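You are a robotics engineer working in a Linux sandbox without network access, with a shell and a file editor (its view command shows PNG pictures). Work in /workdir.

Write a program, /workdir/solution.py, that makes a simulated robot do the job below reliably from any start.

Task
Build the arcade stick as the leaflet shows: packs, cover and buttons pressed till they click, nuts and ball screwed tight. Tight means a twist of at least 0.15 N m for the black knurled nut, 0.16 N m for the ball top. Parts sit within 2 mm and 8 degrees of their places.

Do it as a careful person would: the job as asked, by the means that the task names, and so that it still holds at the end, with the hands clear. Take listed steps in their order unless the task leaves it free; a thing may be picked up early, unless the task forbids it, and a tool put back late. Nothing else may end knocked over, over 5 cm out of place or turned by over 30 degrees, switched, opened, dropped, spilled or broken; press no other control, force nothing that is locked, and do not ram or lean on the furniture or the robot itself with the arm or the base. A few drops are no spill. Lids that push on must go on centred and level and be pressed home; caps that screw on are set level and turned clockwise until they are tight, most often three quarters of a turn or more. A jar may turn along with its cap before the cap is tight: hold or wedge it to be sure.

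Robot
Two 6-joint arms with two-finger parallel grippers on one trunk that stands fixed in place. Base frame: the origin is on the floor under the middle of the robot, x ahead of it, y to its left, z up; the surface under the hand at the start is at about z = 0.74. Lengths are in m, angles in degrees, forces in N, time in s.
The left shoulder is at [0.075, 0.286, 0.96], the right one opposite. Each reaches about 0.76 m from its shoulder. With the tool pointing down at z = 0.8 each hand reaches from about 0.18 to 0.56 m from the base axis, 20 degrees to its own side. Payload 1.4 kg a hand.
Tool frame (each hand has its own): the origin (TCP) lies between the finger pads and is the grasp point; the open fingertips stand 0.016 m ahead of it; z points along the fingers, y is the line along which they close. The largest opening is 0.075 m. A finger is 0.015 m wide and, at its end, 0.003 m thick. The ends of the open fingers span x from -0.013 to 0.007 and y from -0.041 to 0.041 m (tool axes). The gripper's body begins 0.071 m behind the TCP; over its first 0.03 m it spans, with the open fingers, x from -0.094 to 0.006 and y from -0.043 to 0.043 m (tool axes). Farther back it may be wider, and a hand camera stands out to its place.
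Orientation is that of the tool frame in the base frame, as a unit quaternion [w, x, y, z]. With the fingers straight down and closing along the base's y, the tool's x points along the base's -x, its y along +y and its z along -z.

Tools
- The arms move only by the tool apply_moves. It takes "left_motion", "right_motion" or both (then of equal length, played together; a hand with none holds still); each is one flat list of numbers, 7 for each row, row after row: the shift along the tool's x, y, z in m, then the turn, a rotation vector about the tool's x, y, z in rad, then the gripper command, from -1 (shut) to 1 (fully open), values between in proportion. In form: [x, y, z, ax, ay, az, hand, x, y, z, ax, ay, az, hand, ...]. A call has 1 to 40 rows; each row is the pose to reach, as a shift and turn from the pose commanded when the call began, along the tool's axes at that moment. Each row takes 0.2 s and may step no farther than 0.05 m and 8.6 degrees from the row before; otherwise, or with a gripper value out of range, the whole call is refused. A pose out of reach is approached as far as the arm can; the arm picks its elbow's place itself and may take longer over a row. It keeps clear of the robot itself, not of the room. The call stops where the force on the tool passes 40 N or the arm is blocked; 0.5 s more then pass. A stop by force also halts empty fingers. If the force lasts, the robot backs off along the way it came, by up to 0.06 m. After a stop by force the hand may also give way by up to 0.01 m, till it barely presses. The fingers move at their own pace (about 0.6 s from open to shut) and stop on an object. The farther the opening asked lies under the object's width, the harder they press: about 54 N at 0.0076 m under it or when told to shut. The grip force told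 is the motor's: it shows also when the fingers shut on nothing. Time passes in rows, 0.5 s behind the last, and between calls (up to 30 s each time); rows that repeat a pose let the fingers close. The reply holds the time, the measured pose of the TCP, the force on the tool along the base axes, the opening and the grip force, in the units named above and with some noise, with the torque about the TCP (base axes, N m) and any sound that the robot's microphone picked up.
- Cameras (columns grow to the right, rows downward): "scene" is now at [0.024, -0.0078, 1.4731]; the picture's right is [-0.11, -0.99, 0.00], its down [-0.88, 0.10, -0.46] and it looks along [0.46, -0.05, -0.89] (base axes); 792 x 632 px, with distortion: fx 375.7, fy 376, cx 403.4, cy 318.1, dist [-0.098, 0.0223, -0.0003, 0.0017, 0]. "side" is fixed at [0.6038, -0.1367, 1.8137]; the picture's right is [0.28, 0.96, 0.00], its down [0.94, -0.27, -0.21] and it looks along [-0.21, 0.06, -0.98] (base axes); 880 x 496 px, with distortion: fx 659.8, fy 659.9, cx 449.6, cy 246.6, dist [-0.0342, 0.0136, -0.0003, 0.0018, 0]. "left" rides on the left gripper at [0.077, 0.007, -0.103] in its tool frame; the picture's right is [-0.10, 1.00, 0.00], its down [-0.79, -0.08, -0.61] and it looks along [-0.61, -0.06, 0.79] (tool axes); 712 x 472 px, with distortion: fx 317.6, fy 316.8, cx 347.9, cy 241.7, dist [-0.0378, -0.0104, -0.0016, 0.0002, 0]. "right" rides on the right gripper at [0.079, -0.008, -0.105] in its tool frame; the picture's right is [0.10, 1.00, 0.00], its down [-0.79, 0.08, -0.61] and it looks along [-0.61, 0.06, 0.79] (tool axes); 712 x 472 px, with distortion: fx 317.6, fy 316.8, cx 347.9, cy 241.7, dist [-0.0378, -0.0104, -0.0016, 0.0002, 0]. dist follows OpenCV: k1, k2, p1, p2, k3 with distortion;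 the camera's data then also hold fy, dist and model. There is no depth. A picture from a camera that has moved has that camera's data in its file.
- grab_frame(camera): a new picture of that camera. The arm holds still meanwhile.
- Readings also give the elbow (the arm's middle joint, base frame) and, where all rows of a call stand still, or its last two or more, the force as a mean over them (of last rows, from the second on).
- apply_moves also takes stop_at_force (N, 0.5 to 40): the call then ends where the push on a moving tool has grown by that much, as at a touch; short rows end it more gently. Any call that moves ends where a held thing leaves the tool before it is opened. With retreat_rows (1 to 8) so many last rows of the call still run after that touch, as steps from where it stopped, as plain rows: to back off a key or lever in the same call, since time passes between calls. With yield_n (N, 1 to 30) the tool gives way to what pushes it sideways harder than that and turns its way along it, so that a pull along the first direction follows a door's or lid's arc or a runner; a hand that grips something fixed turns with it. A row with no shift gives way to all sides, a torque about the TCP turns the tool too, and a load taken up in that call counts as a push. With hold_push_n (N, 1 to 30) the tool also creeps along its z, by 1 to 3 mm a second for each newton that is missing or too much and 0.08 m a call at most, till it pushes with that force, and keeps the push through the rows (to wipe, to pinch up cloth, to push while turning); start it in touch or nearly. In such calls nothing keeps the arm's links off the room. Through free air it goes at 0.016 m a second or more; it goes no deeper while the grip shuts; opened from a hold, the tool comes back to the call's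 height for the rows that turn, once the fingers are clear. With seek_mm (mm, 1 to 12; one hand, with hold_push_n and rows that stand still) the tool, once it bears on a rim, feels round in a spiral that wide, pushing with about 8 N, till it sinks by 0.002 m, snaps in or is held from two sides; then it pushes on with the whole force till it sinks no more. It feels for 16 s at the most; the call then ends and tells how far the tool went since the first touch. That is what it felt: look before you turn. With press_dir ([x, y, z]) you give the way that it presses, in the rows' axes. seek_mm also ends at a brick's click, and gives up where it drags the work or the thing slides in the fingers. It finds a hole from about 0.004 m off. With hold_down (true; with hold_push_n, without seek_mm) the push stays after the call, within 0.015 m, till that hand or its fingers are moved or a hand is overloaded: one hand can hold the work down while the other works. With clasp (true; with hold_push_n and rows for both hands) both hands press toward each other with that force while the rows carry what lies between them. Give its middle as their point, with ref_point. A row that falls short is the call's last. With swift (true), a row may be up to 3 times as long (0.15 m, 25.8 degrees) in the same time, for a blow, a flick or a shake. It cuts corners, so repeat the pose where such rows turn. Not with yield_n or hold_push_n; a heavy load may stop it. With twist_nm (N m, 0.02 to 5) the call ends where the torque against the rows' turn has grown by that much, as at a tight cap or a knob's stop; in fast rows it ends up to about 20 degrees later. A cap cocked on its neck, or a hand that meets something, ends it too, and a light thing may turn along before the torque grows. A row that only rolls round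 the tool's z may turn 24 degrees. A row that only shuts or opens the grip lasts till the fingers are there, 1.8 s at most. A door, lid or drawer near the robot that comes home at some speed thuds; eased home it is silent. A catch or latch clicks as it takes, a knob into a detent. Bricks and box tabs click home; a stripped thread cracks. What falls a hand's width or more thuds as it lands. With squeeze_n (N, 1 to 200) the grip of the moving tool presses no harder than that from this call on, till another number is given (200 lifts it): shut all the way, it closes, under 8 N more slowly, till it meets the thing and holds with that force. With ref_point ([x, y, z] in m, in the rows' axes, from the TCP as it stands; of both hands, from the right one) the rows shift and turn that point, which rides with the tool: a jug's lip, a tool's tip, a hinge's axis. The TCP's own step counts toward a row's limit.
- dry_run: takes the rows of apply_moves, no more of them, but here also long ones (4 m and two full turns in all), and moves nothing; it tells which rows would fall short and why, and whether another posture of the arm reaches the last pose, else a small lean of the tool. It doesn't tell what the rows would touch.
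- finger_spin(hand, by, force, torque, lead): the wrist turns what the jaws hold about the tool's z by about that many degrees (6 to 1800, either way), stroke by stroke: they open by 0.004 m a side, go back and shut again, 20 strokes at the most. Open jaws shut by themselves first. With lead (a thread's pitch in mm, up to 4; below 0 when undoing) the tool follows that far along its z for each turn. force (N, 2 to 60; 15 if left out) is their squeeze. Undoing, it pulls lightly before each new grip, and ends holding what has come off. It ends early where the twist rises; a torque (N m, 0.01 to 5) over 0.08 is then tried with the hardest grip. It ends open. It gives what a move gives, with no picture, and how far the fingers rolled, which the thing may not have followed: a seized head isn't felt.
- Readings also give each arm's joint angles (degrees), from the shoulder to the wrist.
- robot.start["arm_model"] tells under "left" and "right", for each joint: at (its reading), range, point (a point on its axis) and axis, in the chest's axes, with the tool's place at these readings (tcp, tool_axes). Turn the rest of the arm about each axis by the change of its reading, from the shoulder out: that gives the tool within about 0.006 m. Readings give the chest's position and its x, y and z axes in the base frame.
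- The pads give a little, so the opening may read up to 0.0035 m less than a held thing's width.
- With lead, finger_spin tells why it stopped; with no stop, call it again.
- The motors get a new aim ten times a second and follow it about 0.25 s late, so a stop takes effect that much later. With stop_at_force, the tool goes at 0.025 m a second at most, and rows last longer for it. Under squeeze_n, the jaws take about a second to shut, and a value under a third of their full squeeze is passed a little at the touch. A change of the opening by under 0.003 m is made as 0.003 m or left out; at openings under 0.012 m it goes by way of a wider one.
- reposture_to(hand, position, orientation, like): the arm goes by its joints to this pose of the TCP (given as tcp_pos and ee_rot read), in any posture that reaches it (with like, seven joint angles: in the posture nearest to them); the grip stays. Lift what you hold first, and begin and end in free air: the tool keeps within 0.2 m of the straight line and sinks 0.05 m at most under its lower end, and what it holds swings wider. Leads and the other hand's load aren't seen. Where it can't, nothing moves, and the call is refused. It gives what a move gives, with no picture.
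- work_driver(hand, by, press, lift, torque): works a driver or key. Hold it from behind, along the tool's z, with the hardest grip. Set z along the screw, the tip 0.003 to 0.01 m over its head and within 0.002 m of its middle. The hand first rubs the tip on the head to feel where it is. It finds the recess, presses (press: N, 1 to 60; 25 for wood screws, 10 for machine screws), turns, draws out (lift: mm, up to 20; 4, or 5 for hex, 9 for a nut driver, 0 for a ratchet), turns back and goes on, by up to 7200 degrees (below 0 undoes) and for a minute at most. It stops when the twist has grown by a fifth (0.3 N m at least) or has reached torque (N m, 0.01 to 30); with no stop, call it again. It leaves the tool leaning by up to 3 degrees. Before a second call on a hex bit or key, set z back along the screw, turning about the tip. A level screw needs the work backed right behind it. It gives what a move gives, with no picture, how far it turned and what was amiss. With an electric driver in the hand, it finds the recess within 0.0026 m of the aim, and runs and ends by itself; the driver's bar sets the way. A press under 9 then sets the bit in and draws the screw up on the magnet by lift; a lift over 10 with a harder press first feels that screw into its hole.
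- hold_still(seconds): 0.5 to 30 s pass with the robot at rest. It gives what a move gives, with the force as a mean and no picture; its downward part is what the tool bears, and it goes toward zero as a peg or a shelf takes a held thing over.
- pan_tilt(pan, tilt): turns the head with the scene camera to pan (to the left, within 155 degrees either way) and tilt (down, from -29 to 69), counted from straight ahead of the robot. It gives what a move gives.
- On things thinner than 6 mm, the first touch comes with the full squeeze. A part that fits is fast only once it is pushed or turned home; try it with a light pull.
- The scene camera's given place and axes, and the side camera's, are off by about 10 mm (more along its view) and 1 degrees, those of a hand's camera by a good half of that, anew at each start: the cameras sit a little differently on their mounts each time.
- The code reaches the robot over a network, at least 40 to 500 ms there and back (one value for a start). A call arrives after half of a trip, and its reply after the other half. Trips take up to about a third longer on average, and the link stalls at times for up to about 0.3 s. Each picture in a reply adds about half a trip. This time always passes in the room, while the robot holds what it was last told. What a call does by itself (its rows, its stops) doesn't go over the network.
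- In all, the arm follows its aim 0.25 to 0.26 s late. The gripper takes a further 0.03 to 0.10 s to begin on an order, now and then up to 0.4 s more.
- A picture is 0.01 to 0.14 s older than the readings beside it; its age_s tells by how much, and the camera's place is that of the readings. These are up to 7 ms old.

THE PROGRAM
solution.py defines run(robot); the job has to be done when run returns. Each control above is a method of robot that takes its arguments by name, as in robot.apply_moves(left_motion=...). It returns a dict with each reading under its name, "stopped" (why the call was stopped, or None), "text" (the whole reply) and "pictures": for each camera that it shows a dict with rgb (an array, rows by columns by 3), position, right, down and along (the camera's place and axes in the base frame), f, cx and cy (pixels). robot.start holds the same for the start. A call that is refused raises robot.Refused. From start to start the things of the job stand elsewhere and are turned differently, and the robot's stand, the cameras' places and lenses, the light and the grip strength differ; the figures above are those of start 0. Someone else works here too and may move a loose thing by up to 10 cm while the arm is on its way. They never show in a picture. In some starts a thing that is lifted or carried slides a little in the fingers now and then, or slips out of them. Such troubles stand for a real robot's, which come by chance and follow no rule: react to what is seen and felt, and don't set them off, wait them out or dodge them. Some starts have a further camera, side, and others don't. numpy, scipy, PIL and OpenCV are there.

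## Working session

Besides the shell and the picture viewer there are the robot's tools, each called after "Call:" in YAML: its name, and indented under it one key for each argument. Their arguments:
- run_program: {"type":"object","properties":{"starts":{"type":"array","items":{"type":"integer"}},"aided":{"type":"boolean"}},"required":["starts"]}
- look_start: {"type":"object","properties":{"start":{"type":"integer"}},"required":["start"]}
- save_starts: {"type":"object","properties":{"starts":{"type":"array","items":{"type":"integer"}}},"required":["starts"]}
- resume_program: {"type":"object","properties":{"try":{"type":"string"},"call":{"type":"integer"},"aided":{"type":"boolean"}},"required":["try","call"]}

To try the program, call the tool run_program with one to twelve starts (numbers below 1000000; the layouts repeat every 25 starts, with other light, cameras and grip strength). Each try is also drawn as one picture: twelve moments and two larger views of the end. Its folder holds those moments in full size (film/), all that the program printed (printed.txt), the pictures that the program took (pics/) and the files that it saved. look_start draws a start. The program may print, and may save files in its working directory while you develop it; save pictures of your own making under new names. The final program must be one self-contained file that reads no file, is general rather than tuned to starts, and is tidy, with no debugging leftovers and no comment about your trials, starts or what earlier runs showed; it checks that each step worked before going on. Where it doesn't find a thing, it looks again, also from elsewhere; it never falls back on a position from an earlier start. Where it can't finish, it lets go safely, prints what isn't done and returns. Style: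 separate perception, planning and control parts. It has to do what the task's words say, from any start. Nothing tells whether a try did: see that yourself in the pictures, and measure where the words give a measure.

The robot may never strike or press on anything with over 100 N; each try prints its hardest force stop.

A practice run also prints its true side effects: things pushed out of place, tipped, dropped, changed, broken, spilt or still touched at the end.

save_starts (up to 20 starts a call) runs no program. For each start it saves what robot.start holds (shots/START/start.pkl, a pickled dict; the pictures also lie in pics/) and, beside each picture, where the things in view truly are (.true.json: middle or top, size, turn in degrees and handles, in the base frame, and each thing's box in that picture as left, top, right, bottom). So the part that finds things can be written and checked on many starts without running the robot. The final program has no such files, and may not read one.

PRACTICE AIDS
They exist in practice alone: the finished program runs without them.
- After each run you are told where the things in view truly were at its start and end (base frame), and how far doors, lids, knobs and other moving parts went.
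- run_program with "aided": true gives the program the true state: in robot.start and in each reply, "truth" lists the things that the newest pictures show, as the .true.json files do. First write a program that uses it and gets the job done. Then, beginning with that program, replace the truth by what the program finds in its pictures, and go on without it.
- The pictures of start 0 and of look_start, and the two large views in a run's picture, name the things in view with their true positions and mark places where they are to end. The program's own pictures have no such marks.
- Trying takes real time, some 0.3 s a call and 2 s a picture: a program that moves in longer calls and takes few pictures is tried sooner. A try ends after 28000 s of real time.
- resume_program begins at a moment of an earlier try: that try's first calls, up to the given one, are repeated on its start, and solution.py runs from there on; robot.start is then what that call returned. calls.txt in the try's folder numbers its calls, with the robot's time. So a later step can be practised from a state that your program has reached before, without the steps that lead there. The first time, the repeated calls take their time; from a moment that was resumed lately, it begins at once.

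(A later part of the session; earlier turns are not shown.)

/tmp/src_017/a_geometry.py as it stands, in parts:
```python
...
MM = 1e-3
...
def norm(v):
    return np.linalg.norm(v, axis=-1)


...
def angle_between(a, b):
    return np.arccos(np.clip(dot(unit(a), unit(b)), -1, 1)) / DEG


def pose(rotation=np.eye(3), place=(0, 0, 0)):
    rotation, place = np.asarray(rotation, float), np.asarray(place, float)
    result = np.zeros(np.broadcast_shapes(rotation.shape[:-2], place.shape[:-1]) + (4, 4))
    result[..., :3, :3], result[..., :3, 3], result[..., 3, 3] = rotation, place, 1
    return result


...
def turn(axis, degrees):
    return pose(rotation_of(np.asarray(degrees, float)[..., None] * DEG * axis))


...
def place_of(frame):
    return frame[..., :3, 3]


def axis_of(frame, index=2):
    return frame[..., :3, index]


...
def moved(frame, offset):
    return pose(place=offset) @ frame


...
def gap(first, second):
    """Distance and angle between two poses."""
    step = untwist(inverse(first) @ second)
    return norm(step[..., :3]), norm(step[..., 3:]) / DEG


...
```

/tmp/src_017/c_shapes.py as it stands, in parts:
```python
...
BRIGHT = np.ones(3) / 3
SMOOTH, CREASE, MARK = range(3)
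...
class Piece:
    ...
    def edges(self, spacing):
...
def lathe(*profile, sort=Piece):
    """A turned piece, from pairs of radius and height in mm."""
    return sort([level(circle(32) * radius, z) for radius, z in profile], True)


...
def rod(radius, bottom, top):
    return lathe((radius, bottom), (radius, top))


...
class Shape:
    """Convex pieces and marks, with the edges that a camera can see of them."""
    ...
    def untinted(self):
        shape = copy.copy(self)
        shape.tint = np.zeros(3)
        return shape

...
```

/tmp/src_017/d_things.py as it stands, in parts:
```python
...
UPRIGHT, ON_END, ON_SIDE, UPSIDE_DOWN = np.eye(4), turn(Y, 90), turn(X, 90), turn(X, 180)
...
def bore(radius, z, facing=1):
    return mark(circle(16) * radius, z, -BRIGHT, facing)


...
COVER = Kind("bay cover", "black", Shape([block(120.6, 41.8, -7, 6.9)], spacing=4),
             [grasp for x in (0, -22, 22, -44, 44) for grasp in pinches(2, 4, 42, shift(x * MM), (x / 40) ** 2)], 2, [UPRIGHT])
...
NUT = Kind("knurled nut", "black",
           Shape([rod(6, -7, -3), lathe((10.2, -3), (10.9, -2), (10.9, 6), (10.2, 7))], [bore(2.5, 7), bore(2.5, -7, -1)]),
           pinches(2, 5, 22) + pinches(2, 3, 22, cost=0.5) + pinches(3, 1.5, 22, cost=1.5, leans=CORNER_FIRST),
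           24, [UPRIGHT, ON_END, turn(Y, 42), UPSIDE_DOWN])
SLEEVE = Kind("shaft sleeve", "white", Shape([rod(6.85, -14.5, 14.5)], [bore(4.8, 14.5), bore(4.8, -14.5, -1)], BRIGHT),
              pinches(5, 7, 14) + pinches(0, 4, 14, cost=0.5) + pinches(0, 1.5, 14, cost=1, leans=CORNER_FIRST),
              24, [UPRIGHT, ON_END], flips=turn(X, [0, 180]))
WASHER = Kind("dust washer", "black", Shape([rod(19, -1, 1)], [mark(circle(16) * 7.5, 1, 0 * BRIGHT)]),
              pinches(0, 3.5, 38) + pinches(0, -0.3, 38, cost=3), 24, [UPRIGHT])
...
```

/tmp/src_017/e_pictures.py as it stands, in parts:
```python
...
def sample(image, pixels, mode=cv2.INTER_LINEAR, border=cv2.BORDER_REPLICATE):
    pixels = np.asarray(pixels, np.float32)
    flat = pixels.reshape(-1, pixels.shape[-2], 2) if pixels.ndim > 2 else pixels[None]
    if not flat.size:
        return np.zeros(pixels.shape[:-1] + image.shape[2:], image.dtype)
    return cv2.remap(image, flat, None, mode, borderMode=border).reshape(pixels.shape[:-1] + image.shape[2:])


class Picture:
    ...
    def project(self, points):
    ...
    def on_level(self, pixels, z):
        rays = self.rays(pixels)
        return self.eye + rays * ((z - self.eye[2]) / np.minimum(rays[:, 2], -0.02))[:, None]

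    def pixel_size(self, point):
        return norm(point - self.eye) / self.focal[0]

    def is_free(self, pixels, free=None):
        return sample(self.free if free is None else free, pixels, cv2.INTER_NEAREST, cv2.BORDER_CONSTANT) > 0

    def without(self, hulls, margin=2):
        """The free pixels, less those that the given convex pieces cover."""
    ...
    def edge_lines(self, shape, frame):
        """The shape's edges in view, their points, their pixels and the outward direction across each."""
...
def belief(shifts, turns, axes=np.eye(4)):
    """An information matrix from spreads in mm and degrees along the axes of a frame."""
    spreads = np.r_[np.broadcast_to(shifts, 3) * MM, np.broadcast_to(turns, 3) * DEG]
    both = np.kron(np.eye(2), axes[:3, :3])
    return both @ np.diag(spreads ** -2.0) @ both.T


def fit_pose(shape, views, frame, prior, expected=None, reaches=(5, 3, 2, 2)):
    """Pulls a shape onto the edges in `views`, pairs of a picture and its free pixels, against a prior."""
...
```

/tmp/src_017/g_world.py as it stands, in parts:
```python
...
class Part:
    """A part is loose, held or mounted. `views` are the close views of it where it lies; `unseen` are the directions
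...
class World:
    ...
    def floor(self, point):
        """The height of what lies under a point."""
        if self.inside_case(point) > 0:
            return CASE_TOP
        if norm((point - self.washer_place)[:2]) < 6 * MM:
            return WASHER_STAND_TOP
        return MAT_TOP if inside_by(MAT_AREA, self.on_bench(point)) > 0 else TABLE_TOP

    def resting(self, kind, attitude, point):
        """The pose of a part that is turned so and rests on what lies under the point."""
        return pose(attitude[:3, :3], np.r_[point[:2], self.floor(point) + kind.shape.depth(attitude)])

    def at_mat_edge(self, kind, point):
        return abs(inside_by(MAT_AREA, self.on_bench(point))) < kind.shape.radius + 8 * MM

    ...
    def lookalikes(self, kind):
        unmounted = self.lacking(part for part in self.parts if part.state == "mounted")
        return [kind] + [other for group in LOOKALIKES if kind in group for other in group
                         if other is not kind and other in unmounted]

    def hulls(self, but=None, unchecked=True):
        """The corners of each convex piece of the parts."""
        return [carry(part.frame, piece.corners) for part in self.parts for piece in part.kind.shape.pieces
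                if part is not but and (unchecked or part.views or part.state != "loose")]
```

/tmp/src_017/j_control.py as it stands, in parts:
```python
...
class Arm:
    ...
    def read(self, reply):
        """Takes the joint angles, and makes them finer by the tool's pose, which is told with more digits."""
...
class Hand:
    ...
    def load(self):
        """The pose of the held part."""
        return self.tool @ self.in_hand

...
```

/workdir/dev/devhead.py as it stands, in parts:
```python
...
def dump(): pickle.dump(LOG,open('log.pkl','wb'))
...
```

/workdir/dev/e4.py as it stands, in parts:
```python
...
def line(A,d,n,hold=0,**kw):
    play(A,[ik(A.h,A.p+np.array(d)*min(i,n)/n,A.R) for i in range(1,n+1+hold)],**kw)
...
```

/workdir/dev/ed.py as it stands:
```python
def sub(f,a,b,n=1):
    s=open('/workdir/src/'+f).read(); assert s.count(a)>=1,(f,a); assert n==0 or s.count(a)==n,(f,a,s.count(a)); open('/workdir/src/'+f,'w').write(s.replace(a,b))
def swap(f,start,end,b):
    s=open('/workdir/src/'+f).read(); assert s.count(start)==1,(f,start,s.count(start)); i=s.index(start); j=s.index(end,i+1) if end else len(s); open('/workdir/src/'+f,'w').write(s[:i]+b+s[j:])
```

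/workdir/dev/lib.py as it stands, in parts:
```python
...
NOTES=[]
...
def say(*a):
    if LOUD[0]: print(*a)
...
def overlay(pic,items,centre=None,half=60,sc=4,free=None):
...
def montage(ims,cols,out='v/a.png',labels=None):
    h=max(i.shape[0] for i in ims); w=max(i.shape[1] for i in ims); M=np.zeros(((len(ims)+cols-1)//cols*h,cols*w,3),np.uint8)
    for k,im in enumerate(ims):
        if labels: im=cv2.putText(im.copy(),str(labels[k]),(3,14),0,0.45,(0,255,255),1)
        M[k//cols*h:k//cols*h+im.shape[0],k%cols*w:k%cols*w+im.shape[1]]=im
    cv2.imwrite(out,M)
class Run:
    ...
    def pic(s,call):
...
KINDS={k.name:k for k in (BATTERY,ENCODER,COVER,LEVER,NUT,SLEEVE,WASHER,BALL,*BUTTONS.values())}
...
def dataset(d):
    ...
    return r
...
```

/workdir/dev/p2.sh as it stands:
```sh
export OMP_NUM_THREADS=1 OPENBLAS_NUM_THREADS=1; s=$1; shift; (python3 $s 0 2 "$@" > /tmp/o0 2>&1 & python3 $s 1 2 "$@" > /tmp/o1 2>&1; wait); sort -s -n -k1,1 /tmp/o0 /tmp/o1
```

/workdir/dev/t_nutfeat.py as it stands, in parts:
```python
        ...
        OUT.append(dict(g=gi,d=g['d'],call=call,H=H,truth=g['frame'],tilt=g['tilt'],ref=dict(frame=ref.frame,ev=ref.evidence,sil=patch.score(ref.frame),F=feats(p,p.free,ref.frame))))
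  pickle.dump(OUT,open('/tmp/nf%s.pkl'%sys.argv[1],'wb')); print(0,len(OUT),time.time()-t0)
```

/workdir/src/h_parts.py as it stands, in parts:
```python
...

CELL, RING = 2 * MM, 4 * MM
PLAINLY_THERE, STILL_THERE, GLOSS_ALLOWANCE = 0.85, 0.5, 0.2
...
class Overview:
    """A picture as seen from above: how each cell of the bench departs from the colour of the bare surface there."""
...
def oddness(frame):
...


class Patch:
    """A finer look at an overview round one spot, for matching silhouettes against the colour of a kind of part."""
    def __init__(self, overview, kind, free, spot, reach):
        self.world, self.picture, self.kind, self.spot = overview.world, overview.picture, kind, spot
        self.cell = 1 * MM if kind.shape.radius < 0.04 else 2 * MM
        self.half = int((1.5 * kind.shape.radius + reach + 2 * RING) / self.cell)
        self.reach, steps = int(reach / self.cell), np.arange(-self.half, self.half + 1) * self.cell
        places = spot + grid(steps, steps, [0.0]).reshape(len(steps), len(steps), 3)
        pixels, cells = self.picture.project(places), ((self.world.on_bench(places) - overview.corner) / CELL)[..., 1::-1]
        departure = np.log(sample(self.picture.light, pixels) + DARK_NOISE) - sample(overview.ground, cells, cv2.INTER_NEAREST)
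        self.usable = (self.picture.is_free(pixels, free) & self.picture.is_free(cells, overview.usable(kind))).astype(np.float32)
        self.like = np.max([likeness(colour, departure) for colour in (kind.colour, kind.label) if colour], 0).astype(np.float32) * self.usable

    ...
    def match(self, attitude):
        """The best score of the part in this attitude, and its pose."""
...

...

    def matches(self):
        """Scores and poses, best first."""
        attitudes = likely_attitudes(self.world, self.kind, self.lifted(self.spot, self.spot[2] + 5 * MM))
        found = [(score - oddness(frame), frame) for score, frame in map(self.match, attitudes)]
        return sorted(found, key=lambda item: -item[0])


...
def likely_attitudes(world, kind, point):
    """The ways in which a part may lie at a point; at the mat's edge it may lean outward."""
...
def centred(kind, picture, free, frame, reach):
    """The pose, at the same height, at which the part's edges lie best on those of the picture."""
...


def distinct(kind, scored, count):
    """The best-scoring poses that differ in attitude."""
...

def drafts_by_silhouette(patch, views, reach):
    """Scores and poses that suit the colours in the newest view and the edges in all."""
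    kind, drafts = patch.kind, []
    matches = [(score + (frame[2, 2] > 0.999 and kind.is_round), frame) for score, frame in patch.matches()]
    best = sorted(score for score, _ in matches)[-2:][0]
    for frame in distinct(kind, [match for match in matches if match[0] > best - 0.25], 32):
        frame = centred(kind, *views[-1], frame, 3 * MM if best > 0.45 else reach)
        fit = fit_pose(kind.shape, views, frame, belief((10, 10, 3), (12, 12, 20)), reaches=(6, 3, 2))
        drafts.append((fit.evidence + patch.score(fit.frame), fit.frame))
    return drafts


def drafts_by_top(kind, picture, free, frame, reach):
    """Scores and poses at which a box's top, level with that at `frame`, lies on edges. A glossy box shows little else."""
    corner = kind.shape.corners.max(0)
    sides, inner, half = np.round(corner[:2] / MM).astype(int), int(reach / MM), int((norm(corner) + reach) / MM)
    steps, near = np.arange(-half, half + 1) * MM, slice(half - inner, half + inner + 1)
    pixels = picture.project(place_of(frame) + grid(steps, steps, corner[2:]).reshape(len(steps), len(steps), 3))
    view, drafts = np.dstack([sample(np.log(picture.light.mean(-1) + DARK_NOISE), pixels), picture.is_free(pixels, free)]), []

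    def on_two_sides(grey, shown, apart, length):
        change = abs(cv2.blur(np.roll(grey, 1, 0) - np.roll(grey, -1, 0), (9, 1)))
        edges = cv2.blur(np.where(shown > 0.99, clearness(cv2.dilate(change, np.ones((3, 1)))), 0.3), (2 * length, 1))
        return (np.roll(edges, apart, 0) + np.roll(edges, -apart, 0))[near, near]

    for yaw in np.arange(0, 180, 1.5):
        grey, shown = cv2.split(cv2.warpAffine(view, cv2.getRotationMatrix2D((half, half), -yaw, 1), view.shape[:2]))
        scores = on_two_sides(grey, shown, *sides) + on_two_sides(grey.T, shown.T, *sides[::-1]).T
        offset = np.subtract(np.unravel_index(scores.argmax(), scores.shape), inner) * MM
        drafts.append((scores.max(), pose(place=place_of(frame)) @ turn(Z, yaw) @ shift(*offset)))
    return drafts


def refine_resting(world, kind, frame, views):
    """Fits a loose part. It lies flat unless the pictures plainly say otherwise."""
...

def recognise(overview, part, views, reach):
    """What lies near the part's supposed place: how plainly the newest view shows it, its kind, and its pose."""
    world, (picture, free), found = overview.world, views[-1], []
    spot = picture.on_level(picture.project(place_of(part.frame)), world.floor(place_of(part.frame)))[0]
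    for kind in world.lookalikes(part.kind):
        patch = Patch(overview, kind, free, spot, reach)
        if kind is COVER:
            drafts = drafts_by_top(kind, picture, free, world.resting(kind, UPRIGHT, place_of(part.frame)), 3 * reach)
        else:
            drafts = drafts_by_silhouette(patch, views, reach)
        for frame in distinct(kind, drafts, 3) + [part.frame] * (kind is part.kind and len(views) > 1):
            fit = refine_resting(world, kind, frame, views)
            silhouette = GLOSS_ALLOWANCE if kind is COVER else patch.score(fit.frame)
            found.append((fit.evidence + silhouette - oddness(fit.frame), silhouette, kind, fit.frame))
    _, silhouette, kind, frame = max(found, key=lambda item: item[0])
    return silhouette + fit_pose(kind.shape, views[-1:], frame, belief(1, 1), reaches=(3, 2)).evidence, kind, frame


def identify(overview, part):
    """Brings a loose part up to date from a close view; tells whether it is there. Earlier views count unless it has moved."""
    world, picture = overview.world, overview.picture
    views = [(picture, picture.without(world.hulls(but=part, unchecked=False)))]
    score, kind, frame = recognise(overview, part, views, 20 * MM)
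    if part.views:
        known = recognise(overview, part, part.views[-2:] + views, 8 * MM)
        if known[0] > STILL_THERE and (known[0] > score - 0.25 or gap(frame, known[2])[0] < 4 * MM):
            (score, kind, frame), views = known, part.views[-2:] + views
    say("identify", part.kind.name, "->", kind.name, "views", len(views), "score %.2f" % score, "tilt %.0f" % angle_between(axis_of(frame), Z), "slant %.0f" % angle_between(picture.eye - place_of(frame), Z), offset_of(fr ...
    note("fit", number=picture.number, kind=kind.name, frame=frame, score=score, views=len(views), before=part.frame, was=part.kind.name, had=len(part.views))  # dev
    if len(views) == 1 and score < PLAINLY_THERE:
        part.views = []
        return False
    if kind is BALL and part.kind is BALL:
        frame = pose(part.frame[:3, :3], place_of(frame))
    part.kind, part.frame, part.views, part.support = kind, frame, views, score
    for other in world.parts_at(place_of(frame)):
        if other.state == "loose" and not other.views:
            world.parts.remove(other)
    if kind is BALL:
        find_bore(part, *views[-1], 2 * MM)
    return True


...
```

```bash
cd /workdir; grep -n "best_shift\|shape_over_case\|untinted\|\.support\|centred(" src/*.py | grep -v "# dev"; cat dev/ed.py; cat src/a_geometry.py | sed -n 1,140p
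```

```text
src/c_shapes.py:116:    def untinted(self):
src/d_things.py:99:        self.shape_over_case = shape.untinted() if colour == "white" else shape
src/e_pictures.py:172:def best_shift(shape, picture, free, frame, reach, stride=2.0):
src/f_calibration.py:39:    return fit if fit.support > 0.55 and fit.count > 70 else None
src/f_calibration.py:75:    _, frame = max((best_shift(shape, picture, free, start, 28, 1.5) for start in starts), key=lambda item: item[0])
src/h_parts.py:163:def centred(kind, picture, free, frame, reach):
src/h_parts.py:165:    _, shifted = best_shift(kind.shape, picture, free, frame, reach / picture.pixel_size(place_of(frame)))
src/h_parts.py:184:        frame = centred(kind, *views[-1], frame, 3 * MM if best > 0.45 else reach)
src/h_parts.py:258:    part.kind, part.frame, part.views, part.support = kind, frame, views, score
src/h_parts.py:296:    _, frame = best_shift(BALL.shape, picture, free, part.frame, reach / picture.pixel_size(place_of(part.frame)))
src/h_parts.py:330:    tool, shape, views = picture.tool, kind.shape_over_case, [(picture, picture.free)]
src/h_parts.py:346:    fits = [fit_pose(part.kind.shape_over_case, [(picture, picture.free)], moved(part.frame, lift * Z), belief((0.7, 0.7, 3), 1.5))
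src/k_scout.py:60:            if self.world.case is None and fit.support > 0.4:
src/k_scout.py:102:                if not identify(overview, other) and other.support < 0.4:
def sub(f,a,b,n=1):
    s=open('/workdir/src/'+f).read(); assert s.count(a)>=1,(f,a); assert n==0 or s.count(a)==n,(f,a,s.count(a)); open('/workdir/src/'+f,'w').write(s.replace(a,b))
def swap(f,start,end,b):
    s=open('/workdir/src/'+f).read(); assert s.count(start)==1,(f,start,s.count(start)); i=s.index(start); j=s.index(end,i+1) if end else len(s); open('/workdir/src/'+f,'w').write(s[:i]+b+s[j:])
"""Builds the arcade stick that the leaflet shows.

The file has five parts: geometry and models, perception, planning, control, and the job itself.
Lengths are in metres and angles in degrees. A pose is a 4 x 4 matrix; most helpers take stacks of them.
"""
import copy
import itertools
from collections import Counter
from dataclasses import dataclass, field

import cv2
import numpy as np
from scipy.optimize import linear_sum_assignment
from scipy.spatial.transform import Rotation

cv2.setNumThreads(1)

# ======================================================================================================================
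# Geometry
# ======================================================================================================================

MM = 1e-3
DEG = np.pi / 180
X, Y, Z = np.eye(3)


def norm(v):
    return np.linalg.norm(v, axis=-1)


def unit(v):
    v = np.asarray(v, float)
    return v / np.maximum(norm(v), 1e-12)[..., None]


def dot(a, b):
    return (a * b).sum(-1)


def angle_between(a, b):
    return np.arccos(np.clip(dot(unit(a), unit(b)), -1, 1)) / DEG


def pose(rotation=np.eye(3), place=(0, 0, 0)):
    rotation, place = np.asarray(rotation, float), np.asarray(place, float)
    result = np.zeros(np.broadcast_shapes(rotation.shape[:-2], place.shape[:-1]) + (4, 4))
    result[..., :3, :3], result[..., :3, 3], result[..., 3, 3] = rotation, place, 1
    return result


def shift(x=0.0, y=0.0, z=0.0):
    return pose(place=np.stack(np.broadcast_arrays(x, y, z), -1))


def rotation_of(vector):
    vector = np.array(vector, float)
    return Rotation.from_rotvec(vector.reshape(-1, 3)).as_matrix().reshape(vector.shape[:-1] + (3, 3))


def turn(axis, degrees):
    return pose(rotation_of(np.asarray(degrees, float)[..., None] * DEG * axis))


def twist(step):
    """The pose of a shift and a rotation vector."""
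    step = np.asarray(step, float)
    return pose(rotation_of(step[..., 3:]), step[..., :3])


def untwist(frame):
    vector = Rotation.from_matrix(frame[..., :3, :3].reshape(-1, 3, 3)).as_rotvec()
    return np.concatenate([place_of(frame), vector.reshape(frame.shape[:-2] + (3,))], -1)


def place_of(frame):
    return frame[..., :3, 3]


def axis_of(frame, index=2):
    return frame[..., :3, index]


def inverse(frame):
    rotation = np.swapaxes(frame[..., :3, :3], -1, -2)
    return pose(rotation, -(rotation @ frame[..., :3, 3:])[..., 0])


def swing(frame, vectors):
    return np.asarray(vectors, float) @ np.swapaxes(frame[..., :3, :3], -1, -2)


def carry(frame, points):
    return swing(frame, points) + (place_of(frame) if frame.ndim == 2 else place_of(frame)[..., None, :])


def moved(frame, offset):
    return pose(place=offset) @ frame


def about(point, rotation):
    return pose(place=point) @ rotation @ pose(place=-np.asarray(point))


def swing_onto(start, end):
    """The shortest turn that takes one direction to another."""
    normal = np.cross(start, end)
    normal = np.where(norm(normal)[..., None] < 1e-9, np.cross(start, [0.48, 0.6, 0.64]), normal)
    return turn(unit(normal), angle_between(start, end))


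def between(first, second, shares):
    step = untwist(inverse(first) @ second)
    return first @ twist(np.multiply.outer(shares, step))


def gap(first, second):
    """Distance and angle between two poses."""
    step = untwist(inverse(first) @ second)
    return norm(step[..., :3]), norm(step[..., 3:]) / DEG


def grid(*ranges):
    return np.stack(np.meshgrid(*ranges, indexing="ij"), -1).reshape(-1, len(ranges))


def products(first, second):
    return (first.reshape(-1, 1, 4, 4) @ second.reshape(1, -1, 4, 4)).reshape(-1, 4, 4)


def circle(count):
    angles = np.arange(count) * 2 * np.pi / count
    return np.stack([np.cos(angles), np.sin(angles)], -1)


def spread_directions(count):
    """Directions that cover a sphere evenly, from straight down to straight up."""
    heights, angles = np.linspace(-1, 1, count), np.arange(count) * np.pi * (3 - np.sqrt(5))
    return np.c_[np.sqrt(1 - heights ** 2)[:, None] * np.c_[np.cos(angles), np.sin(angles)], heights]
```

```bash
cd /workdir; cp -r src /tmp/src_018; cat > /tmp/e.py <<'E'
exec(open('dev/ed.py').read())
sub('d_things.py','self.shape_over_case = shape.untinted() if colour == "white" else shape','self.shape_over_case = shape.untinted() if colour in ("white", "black") else shape')
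sub('d_things.py','''           Shape([rod(6, -7, -3), lathe((10.2, -3), (10.9, -2), (10.9, 6), (10.2, 7))], [bore(2.5, 7), bore(2.5, -7, -1)]),''',
'''           Shape([rod(6, -7, -3), lathe((10.2, -3), (10.9, -2), (10.9, 6), (10.2, 7))], [bore(2.5, 7), bore(2.5, -7, -1)], -BRIGHT),''')
swap('h_parts.py','def drafts_by_silhouette','def drafts_by_top','''def drafted(patch, frame):
    """The score and the pose of a part that is fitted to one view, free to lean."""
    fit = fit_pose(patch.kind.shape, [patch.view], frame, belief((10, 10, 3), (12, 12, 20)), reaches=(6, 3, 2))
    return fit.evidence + patch.backing(fit.frame), fit.frame


def drafts_by_silhouette(patch):
    """Scores and poses that begin from where the colours suit the part."""
    kind = patch.kind
    matches = [(score + (frame[2, 2] > 0.999 and kind.is_round), frame) for score, frame in patch.matches()]
    best = sorted(score for score, _ in matches)[-2:][0]
    return [drafted(patch, centred(kind, *patch.view, frame, 3 * MM if best > 0.45 else SEARCH_REACH))
            for frame in distinct(kind, [match for match in matches if match[0] > best - 0.25], 32)]


def drafts_by_outline(patch, point):
    """Scores and poses that begin from where the edges suit the part. Gloss and shade spoil a colourless silhouette."""
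    world, kind = patch.world, patch.kind
    attitudes = likely_attitudes(world, kind, point)
    if world.at_mat_edge(kind, point):
        attitudes = np.concatenate([attitudes, turn(Z, np.arange(0, 360, 45)) @ turn(Y, 22)])
    return [drafted(patch, centred(kind, *patch.view, world.resting(kind, attitude, point), SEARCH_REACH)) for attitude in attitudes]


''')
swap('h_parts.py','def recognise','    say("identify"','''def drafts_near(overview, view, part):
    """The likeliest poses near a part's supposed place, each with the patch of its kind, for all that may lie there."""
    world, point, drafts = overview.world, place_of(part.frame), []
    spot = overview.picture.on_level(overview.picture.project(point), world.floor(point))[0]
    for kind in world.lookalikes(part.kind):
        patch = Patch(overview, kind, view[1], spot, SEARCH_REACH)
        if kind is COVER:
            scored = drafts_by_top(kind, *view, world.resting(kind, UPRIGHT, point), 3 * SEARCH_REACH)
        else:
            scored = drafts_by_outline(patch, point) if kind in COLOURLESS else drafts_by_silhouette(patch)
        drafts += [(patch, frame) for frame in distinct(kind, scored, 8 if kind is NUT else 3)]
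    return drafts


def recognise(drafts, views):
    """The draft that suits the views best, each of which may be a little off: its score in the last, its kind, its pose."""
    found = []
    for patch, frame in drafts:
        frame = refine_resting(patch.world, patch.kind, frame, views).frame
        scores = patch.backing(frame) + np.array([fit_pose(patch.kind.shape, [view], frame, belief(1, 1), reaches=(3, 2)).evidence
                                                  for view in views])
        found.append((scores.mean() - oddness(frame), scores[-1], patch.kind, frame))
    return max(found, key=lambda item: item[0])[1:]


def identify(overview, part):
    """Brings a loose part up to date from a close view; tells whether it is there. Earlier views count unless it has moved."""
    world, picture = overview.world, overview.picture
    views = [(picture, picture.without(world.hulls(but=part, unchecked=False)))]
    drafts = drafts_near(overview, views[0], part)
    score, kind, frame = recognise(drafts, views)
    if part.views:
        drafts = [(patch, draft) for patch, draft in [(drafts[0][0], part.frame)] + drafts if gap(draft, part.frame)[0] < 12 * MM]
        known = recognise(drafts, part.views[-2:] + views)
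        if known[0] > STILL_THERE and (known[0] > score - 0.25 or gap(frame, known[2])[0] < 4 * MM):
            (score, kind, frame), views = known, part.views[-2:] + views
''')
sub('h_parts.py','CELL, RING = 2 * MM, 4 * MM','CELL, RING, SEARCH_REACH = 2 * MM, 4 * MM, 20 * MM\nCOLOURLESS = (NUT, WASHER, SLEEVE)')
sub('h_parts.py','self.world, self.picture, self.kind, self.spot = overview.world, overview.picture, kind, spot','self.world, self.picture, self.view = overview.world, overview.picture, (overview.picture, free)\n        self.kind, self.spot = kind, spot')
sub('h_parts.py','''    def matches(self):''','''    def backing(self, frame):
        """What the silhouette adds to the evidence of the edges. Gloss may take it away, and the cover's misleads."""
        if self.kind is COVER:
            return GLOSS_ALLOWANCE
        return GLOSS_ALLOWANCE + 0.5 * max(self.score(frame), 0) if self.kind in COLOURLESS else self.score(frame)

    def matches(self):''')
E
python3 /tmp/e.py
cat > dev/t_nuts.py <<'E'
exec(open('/workdir/dev/lib.py').read())
exec(os.environ.get('PATCH','')) if (os:=__import__('os')) else 0
G=pickle.load(open('dev/nuts.pkl','rb'))
G=[g for g in G if g['tilt']>3]+[g for g in G if g['tilt']<=3][::3]
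RUN={}; t0=time.time(); rng=np.random.default_rng(0); N=Counter(); SC=[]
for gi,g in list(enumerate(G))[int(sys.argv[1])::int(sys.argv[2])]:
    r=RUN.get(g['d']) or dataset(g['d']); RUN={g['d']:r}; W=r.W; c=place_of(g['frame']); k=KINDS[g['kind']]; P={x:r.pic(x) for x in g['calls'] if (g['d'][-3:],x)!=('333',22)}; OV={x:Overview(W,P[x]) for x in P}; calls=list(P)
    for seq in ([calls[i:i+3] for i in range(0,max(1,len(calls)-1),2)]+[calls[::-1][:3]] if len(calls)>1 else [calls]):
        part=Part(k,W.resting(k,UPRIGHT,c+np.r_[rng.normal(0,.003,2),0])); W.parts=[part]; line=[]; bad=False
        for x in seq:
            NOTES.clear(); ok=identify(OV[x],part); n=NOTES[-1]; ang=angle_between(axis_of(part.frame),axis_of(g['frame'])); ang=min(ang,180-ang) if k is SLEEVE else ang; pos=norm(place_of(part.frame)-c)/MM
            w=not ok or part.kind is not k or ang>12 or pos>3.5; N[len(part.views),w]+=1; bad|=w; SC.append(n['score'])
            line.append('%s%d v%d %.2f ang %.0f pos %.1f%s'%('*' if w else ' ',x,len(part.views),n['score'],ang,pos,'' if part.kind is k else ' '+part.kind.name))
        if bad: print(g['d'][-3:],k.name[:6],'t%d'%g['tilt'],' |'.join(line))
print(999,sorted(N.items()),np.sort(SC)[:8],'%.0fs'%(time.time()-t0))
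E
bash dev/p2.sh dev/t_nuts.py
```

```text
334 knurle t90 *24 v1 1.48 ang 90 pos 5.2 |*26 v2 1.24 ang 133 pos 6.6
334 knurle t90 *26 v1 1.25 ang 137 pos 5.4 |*24 v2 1.10 ang 135 pos 6.5
336 knurle t47 *30 v1 1.54 ang 55 pos 3.1 | 32 v2 1.23 ang 6 pos 1.2 | 34 v3 1.24 ang 6 pos 1.2
337 shaft  t90  22 v1 1.23 ang 1 pos 1.9 |*24 v1 1.31 ang 6 pos 7.2
337 shaft  t90 *24 v1 1.32 ang 6 pos 7.2 | 22 v2 1.24 ang 1 pos 1.9
337 knurle t51 *30 v1 1.39 ang 51 pos 4.7
337 knurle t50 *51 v1 1.32 ang 55 pos 4.7 | 53 v2 1.32 ang 2 pos 0.9
343 shaft  t90 *22 v1 1.17 ang 3 pos 3.8 |*24 v2 0.91 ang 4 pos 4.3 |*34 v3 1.00 ang 4 pos 4.2
343 shaft  t90  34 v1 1.00 ang 4 pos 2.9 |*24 v2 0.91 ang 4 pos 4.1 |*22 v3 1.15 ang 4 pos 4.2
344 knurle t43 *20 v1 1.02 ang 94 pos 4.8 | 28 v2 1.47 ang 1 pos 1.5 | 30 v3 1.23 ang 2 pos 1.1
344 knurle t43 *32 v1 1.03 ang 43 pos 3.9 | 30 v2 1.22 ang 1 pos 0.8 | 28 v3 1.47 ang 1 pos 1.1
359 knurle t90  89 v1 1.36 ang 7 pos 0.8 | 106 v2 1.44 ang 4 pos 1.2 |*108 v3 1.21 ang 171 pos 3.7
359 knurle t90 *108 v1 1.41 ang 177 pos 4.1 | 167 v2 1.56 ang 5 pos 1.9 | 175 v3 1.13 ang 5 pos 1.7
359 knurle t90  175 v1 1.16 ang 3 pos 1.9 | 167 v2 1.57 ang 1 pos 1.6 |*108 v1 1.49 ang 95 pos 5.5
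360 knurle t43 *138 v0 0.84 ang 43 pos 5.1 |*141 v0 0.78 ang 43 pos 5.1 | 144 v1 1.29 ang 3 pos 0.9
360 knurle t43 *167 v1 1.07 ang 75 pos 3.6 |*171 v2 0.86 ang 5 pos 5.5
360 knurle t43  171 v1 0.98 ang 8 pos 0.4 |*167 v2 0.91 ang 5 pos 5.0 | 147 v3 0.89 ang 3 pos 0.6
361 knurle t47 *202 v1 0.97 ang 6 pos 11.5 dust washer | 200 v2 0.83 ang 6 pos 1.1 | 197 v3 1.65 ang 6 pos 1.1
999 [((1, np.False_), 29), ((1, np.True_), 9), ((2, np.False_), 29), ((2, np.True_), 2), ((3, np.False_), 8), ((3, np.True_), 3)] [0.81 0.83 0.85 0.91 0.91 0.92 0.97 0.99] 167s
999 [((0, True), 2), ((1, np.False_), 32), ((1, np.True_), 5), ((2, np.False_), 30), ((2, np.True_), 4), ((3, np.False_), 15)] [0.78 0.84 0.84 0.86 0.86 0.89 0.89 0.91] 188s
```

```bash
cd /workdir; cat > /tmp/a.py <<'E'
exec(open('/workdir/dev/lib.py').read())
G=pickle.load(open('dev/nuts.pkl','rb')); ims=[];labs=[]
for s,call in(('334',24),('334',26),('359',108),('336',30),('337',30)):
    g=[g for g in G if g['d'][-3:]==s and call in g['calls'] and g['tilt']>3 and g['kind']=='knurled nut'][-1]; r=dataset(g['d']); p=r.pic(call); c=place_of(g['frame']); half=int(.02/p.pixel_size(c))
    part=Part(NUT,r.W.resting(NUT,UPRIGHT,c)); r.W.parts=[part]; identify(Overview(r.W,p),part); ref=fit_pose(NUT.shape,[(p,p.free)],g['frame'],belief(1.5,4))
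    ims+=[overlay(p,[],c,half,140/half),overlay(p,[(NUT.shape,ref.frame)],c,half,140/half),overlay(p,[(NUT.shape,part.frame)],c,half,140/half)]; labs+=['%s %d'%(s,call),'ref %.2f'%ref.evidence,'found %.2f'%fit_pose(NUT.shape,[(p,p.free)],part.frame,belief(1,1)).evidence]
ims=[ims[3*j+i] for i in range(3) for j in range(5)]; labs=[labs[3*j+i] for i in range(3) for j in range(5)]
montage(ims,5,labels=labs)
E
python3 /tmp/a.py
```

```text
(no output)
```

View /workdir/v/a.png

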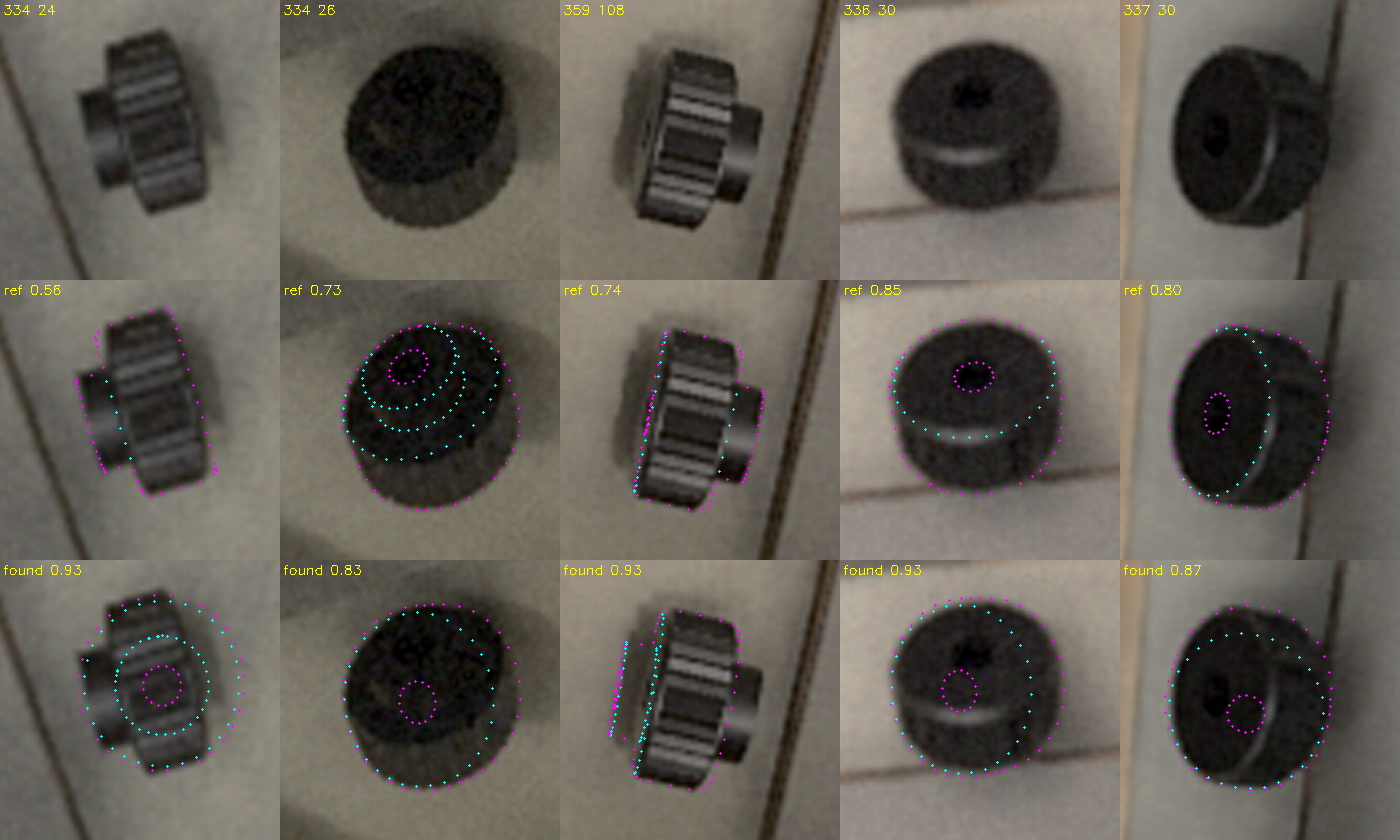

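```bash
cd /workdir; cat > /tmp/f.py <<'E'
exec(open('/workdir/dev/lib.py').read())
O=pickle.load(open('/tmp/nf%s.pkl'%sys.argv[1],'rb')); O=[o for o in O if (o['d'][-3:],o['call'])!=('333',22)]; RUN={}
for o in O:
    r=RUN.get(o['d']) or Run(o['d']); RUN={o['d']:r}; p=r.pic(o['call']); grey=p.light.mean(-1); o['H']=[h for h in o['H'] if h['F']]
    for h in o['H']+[o['ref']]:
        h['ang']=angle_between(axis_of(h['frame']),axis_of(o['truth'])); h['pos']=norm(place_of(h['frame'])-place_of(o['truth']))/MM
        e,_,px,ac=p.edge_lines(NUT.shape,h['frame']); k=p.is_free(px); e,px,ac=e[k],px[k],ac[k]; al=ac[:,::-1]*[1,-1]
        pts=px[:,None,None]+np.arange(-3,3.1,.5)[:,None,None]*ac[:,None,None]+np.arange(-1,2)[:,None]*al[:,None,None]
        h['P']=sample(grey,pts.reshape(len(px),-1,2)).reshape(len(px),13,3).astype(np.float16); h['outer']=(e['sort']==MARK)&(e['piece']>=0); h['bore']=e['piece']<0; h['tint']=e['tint'].any(1); del h['F']
pickle.dump(O,open('/tmp/ng%s.pkl'%sys.argv[1],'wb'))
E
bash dev/p2.sh /tmp/f.py
cat > /tmp/a.py <<'E'
exec(open('/workdir/dev/lib.py').read())
O=sorted(pickle.load(open('/tmp/ng0.pkl','rb'))+pickle.load(open('/tmp/ng1.pkl','rb')),key=lambda o:(o['g'],o['call']))
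for o in O:
    o['good']=[h for h in o['H'] if h['ang']<14 and h['pos']<5.5]; o['bad']=sorted([h for h in o['H'] if h['ang']>25 or h['pos']>8],key=lambda h:-h['ev'])[:30]
def test(name,S,loud=False):
    M=[];T=[]
    for o in O:
        b=max(o['bad'],key=S); gd=max(o['good'],key=S); M.append(S(gd)-S(b)); T.append(S(gd))
        if loud and M[-1]<.06: print('  ',o['d'][-3:],o['call'],'t%d'%o['tilt'],'ref %.2f'%S(o['ref']),'good %.2f'%S(gd),'| bad %.2f ang %.0f tilt %.0f pos %.0f'%(S(b),b['ang'],angle_between(axis_of(b['frame']),Z),b['pos']))
    M=np.array(M); md=np.median(M); print(name,'wrong',(M<0).sum(),'close',(M<.3*md).sum(),'median %.2f'%md,'q10 rel %.2f'%(np.quantile(M,.1)/md),'min %.2f'%(M.min()/md),'true q05,50: %.2f %.2f'%tuple(np.quantile(T,[.05,.5])))
def V(h,floor=.004,half=.07,th=.035,k=1.5,wi=.2,wo=.2,wb=1,span=1,sharp=0,inner=1):
    L=np.log(h['P'].astype(np.float32)+floor); i=np.arange(6-span,7+span); m=L.mean(-1)
    a=m[:,i+2]-m[:,i-2]; a=np.where(h['tint'][:,None],a,abs(a)); b=abs((L[:,i,2]-L[:,i,0]))
    if sharp: a=a-sharp*abs((m[:,np.minimum(i+6,12)]-m[:,i+2]).clip(0)*h['tint'][:,None])
    c=np.maximum((a-k*b).max(1)-th,0); c=c/(c+np.where(h['outer'],half,half*inner))
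    return ((c-np.where(h['outer'],wo,wi))*np.where(h['bore'],wb,1)).sum()/(h['outer'].sum()+5)
if __name__=='__main__':
  test('ev',lambda h:h['ev']); test('V',V)
  for floor in(.004,.012,.03):
    for half in(.07,.2,.5):
      for k in(0,1.5): test('floor %.3f half %.2f k %.1f'%(floor,half,k),lambda h:V(h,floor,half,k=k,wi=.1,wo=.1))
E
python3 /tmp/a.py
```

```text
ev wrong 5 close 12 median 0.21 q10 rel 0.13 min -0.78 true q05,50: 0.64 0.99
V wrong 30 close 32 median 0.09 q10 rel -2.53 min -5.75 true q05,50: 0.66 1.06
floor 0.004 half 0.07 k 0.0 wrong 52 close 48 median -0.08 q10 rel 6.49 min 14.03 true q05,50: 1.06 1.41
floor 0.004 half 0.07 k 1.5 wrong 35 close 35 median 0.04 q10 rel -7.04 min -14.83 true q05,50: 0.85 1.24
floor 0.004 half 0.20 k 0.0 wrong 43 close 42 median -0.03 q10 rel 12.43 min 28.54 true q05,50: 0.83 1.16
floor 0.004 half 0.20 k 1.5 wrong 35 close 36 median 0.02 q10 rel -17.31 min -27.90 true q05,50: 0.64 1.02
floor 0.004 half 0.50 k 0.0 wrong 41 close 41 median -0.02 q10 rel 14.87 min 33.57 true q05,50: 0.60 0.86
floor 0.004 half 0.50 k 1.5 wrong 37 close 37 median 0.02 q10 rel -9.03 min -12.42 true q05,50: 0.44 0.72
floor 0.012 half 0.07 k 0.0 wrong 45 close 42 median -0.04 q10 rel 10.18 min 24.82 true q05,50: 0.88 1.25
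floor 0.012 half 0.07 k 1.5 wrong 42 close 41 median -0.02 q10 rel 13.96 min 23.28 true q05,50: 0.70 1.08
floor 0.012 half 0.20 k 0.0 wrong 46 close 45 median -0.04 q10 rel 8.96 min 21.53 true q05,50: 0.66 0.99
floor 0.012 half 0.20 k 1.5 wrong 40 close 40 median -0.01 q10 rel 24.90 min 34.13 true q05,50: 0.52 0.83
floor 0.012 half 0.50 k 0.0 wrong 47 close 43 median -0.05 q10 rel 5.31 min 9.92 true q05,50: 0.43 0.69
floor 0.012 half 0.50 k 1.5 wrong 40 close 40 median -0.01 q10 rel 13.85 min 21.68 true q05,50: 0.33 0.56
floor 0.030 half 0.07 k 0.0 wrong 48 close 44 median -0.08 q10 rel 4.97 min 11.14 true q05,50: 0.70 1.05
floor 0.030 half 0.07 k 1.5 wrong 46 close 44 median -0.05 q10 rel 6.49 min 8.71 true q05,50: 0.57 0.91
floor 0.030 half 0.20 k 0.0 wrong 47 close 46 median -0.09 q10 rel 3.48 min 7.06 true q05,50: 0.47 0.80
floor 0.030 half 0.20 k 1.5 wrong 42 close 40 median -0.06 q10 rel 4.73 min 6.78 true q05,50: 0.37 0.67
floor 0.030 half 0.50 k 0.0 wrong 48 close 47 median -0.05 q10 rel 4.02 min 6.75 true q05,50: 0.23 0.52
floor 0.030 half 0.50 k 1.5 wrong 42 close 40 median -0.04 q10 rel 4.14 min 7.01 true q05,50: 0.16 0.40
```

```bash
cd /workdir; cat > /tmp/b.py <<'E'
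__name__='x'; exec(open('/tmp/a.py').read())
o=O[0]; h=o['ref']; print(h['outer'].sum(),len(h['outer']),h['bore'].sum()); print(np.log(h['P'].astype(float)+.004).mean(-1)[::6])
test('V',V,True)
E
python3 /tmp/b.py | head -50
```

```text
38 86 16
[[-4.53 -4.52 -4.34 -4.11 -3.76 -3.45 -3.18 -2.95 -2.82 -2.71 -2.67 -2.66 -2.64]
 [-4.21 -4.15 -4.09 -3.95 -3.76 -3.54 -3.32 -3.15 -3.   -2.9  -2.84 -2.79 -2.76]
 [-4.88 -4.89 -4.76 -4.55 -4.26 -3.96 -3.72 -3.54 -3.43 -3.36 -3.32 -3.29 -3.28]
 [-4.19 -4.1  -3.83 -3.42 -2.96 -2.59 -2.3  -2.11 -2.01 -1.95 -1.92 -1.92 -1.91]
 [-4.51 -4.56 -4.49 -4.29 -3.9  -3.5  -3.17 -2.92 -2.77 -2.68 -2.63 -2.61 -2.6 ]
 [-4.4  -4.29 -4.03 -3.59 -3.1  -2.71 -2.37 -2.15 -2.01 -1.93 -1.89 -1.88 -1.88]
 [-4.19 -4.21 -4.19 -4.01 -3.68 -3.21 -2.79 -2.43 -2.19 -2.04 -1.96 -1.92 -1.9 ]
 [-4.11 -4.14 -4.17 -4.23 -4.31 -4.41 -4.52 -4.54 -4.5  -4.21 -3.95 -3.58 -3.29]
 [-4.41 -4.42 -4.43 -4.44 -4.46 -4.49 -4.52 -4.53 -4.51 -4.42 -4.32 -4.24 -4.17]
 [-4.37 -4.38 -4.42 -4.49 -4.59 -4.66 -4.58 -4.32 -3.99 -3.61 -3.33 -3.14 -3.04]
 [-4.48 -4.5  -4.46 -4.24 -3.85 -3.33 -2.89 -2.52 -2.29 -2.13 -2.05 -2.01 -1.99]
 [-4.27 -4.32 -4.33 -4.14 -3.86 -3.47 -3.1  -2.8  -2.56 -2.42 -2.33 -2.28 -2.26]
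 [-5.13 -5.13 -5.11 -5.06 -4.98 -4.87 -4.7  -4.53 -4.4  -4.32 -4.26 -4.24 -4.23]
 [-4.79 -4.57 -4.33 -4.11 -3.94 -3.82 -3.76 -3.77 -3.84 -3.94 -4.07 -4.19 -4.27]
 [-5.22 -5.25 -5.25 -5.21 -5.13 -4.98 -4.79 -4.63 -4.5  -4.42 -4.38 -4.37 -4.36]]
   327 51 t14 ref 0.97 good 1.02 | bad 1.06 ang 49 tilt 46 pos 1
   330 26 t15 ref 0.96 good 0.98 | bad 0.92 ang 162 tilt 171 pos 2
   334 24 t90 ref 0.54 good 0.88 | bad 1.00 ang 92 tilt 169 pos 6
   334 26 t90 ref 0.80 good 0.93 | bad 1.11 ang 134 tilt 45 pos 2
   335 32 t43 ref 1.05 good 1.12 | bad 1.21 ang 32 tilt 12 pos 2
   336 30 t47 ref 0.96 good 1.06 | bad 1.30 ang 134 tilt 179 pos 1
   336 32 t47 ref 0.78 good 0.81 | bad 0.88 ang 41 tilt 34 pos 1
   336 34 t47 ref 0.70 good 0.70 | bad 0.98 ang 52 tilt 20 pos 2
   337 51 t50 ref 0.87 good 0.83 | bad 1.14 ang 54 tilt 10 pos 1
   337 53 t50 ref 0.72 good 0.72 | bad 1.04 ang 43 tilt 45 pos 2
   337 30 t51 ref 0.81 good 0.80 | bad 1.14 ang 47 tilt 7 pos 1
   340 30 t15 ref 0.78 good 0.77 | bad 0.73 ang 52 tilt 45 pos 2
   340 49 t15 ref 0.92 good 0.96 | bad 1.11 ang 39 tilt 28 pos 3
   344 20 t27 ref 0.84 good 0.87 | bad 0.94 ang 55 tilt 40 pos 1
   344 20 t43 ref 0.71 good 0.75 | bad 0.78 ang 75 tilt 44 pos 2
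   344 28 t43 ref 1.05 good 1.06 | bad 1.26 ang 39 tilt 5 pos 3
   344 32 t43 ref 0.70 good 0.70 | bad 0.88 ang 65 tilt 50 pos 2
   349 22 t90 ref 0.70 good 0.73 | bad 0.90 ang 83 tilt 172 pos 6
   349 28 t90 ref 0.88 good 0.88 | bad 0.92 ang 86 tilt 176 pos 3
   349 30 t90 ref 0.84 good 0.87 | bad 0.84 ang 87 tilt 173 pos 7
   352 380 t14 ref 1.17 good 1.22 | bad 1.17 ang 41 tilt 35 pos 3
   355 50 t15 ref 0.90 good 0.98 | bad 1.13 ang 160 tilt 170 pos 2
   355 68 t15 ref 1.06 good 1.08 | bad 1.18 ang 162 tilt 175 pos 2
   355 180 t15 ref 0.62 good 0.67 | bad 0.63 ang 26 tilt 39 pos 4
   359 89 t90 ref 0.97 good 1.03 | bad 1.24 ang 128 tilt 38 pos 2
   359 106 t90 ref 0.88 good 0.99 | bad 0.97 ang 110 tilt 22 pos 4
   359 108 t90 ref 0.63 good 0.57 | bad 1.07 ang 87 tilt 177 pos 5
   359 167 t90 ref 1.05 good 1.14 | bad 1.15 ang 118 tilt 29 pos 4
   359 175 t90 ref 0.59 good 0.78 | bad 1.02 ang 127 tilt 40 pos 3
   360 141 t43 ref 0.33 good 0.37 | bad 0.51 ang 89 tilt 51 pos 4
   360 147 t43 ref 0.70 good 0.76 | bad 0.88 ang 141 tilt 170 pos 4
   360 167 t43 ref 0.92 good 1.02 | bad 1.17 ang 36 tilt 9 pos 3
   361 108 t47 ref 0.80 good 0.85 | bad 0.93 ang 56 tilt 36 pos 2
   361 114 t47 ref 0.84 good 0.89 | bad 1.18 ang 146 tilt 167 pos 6
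```

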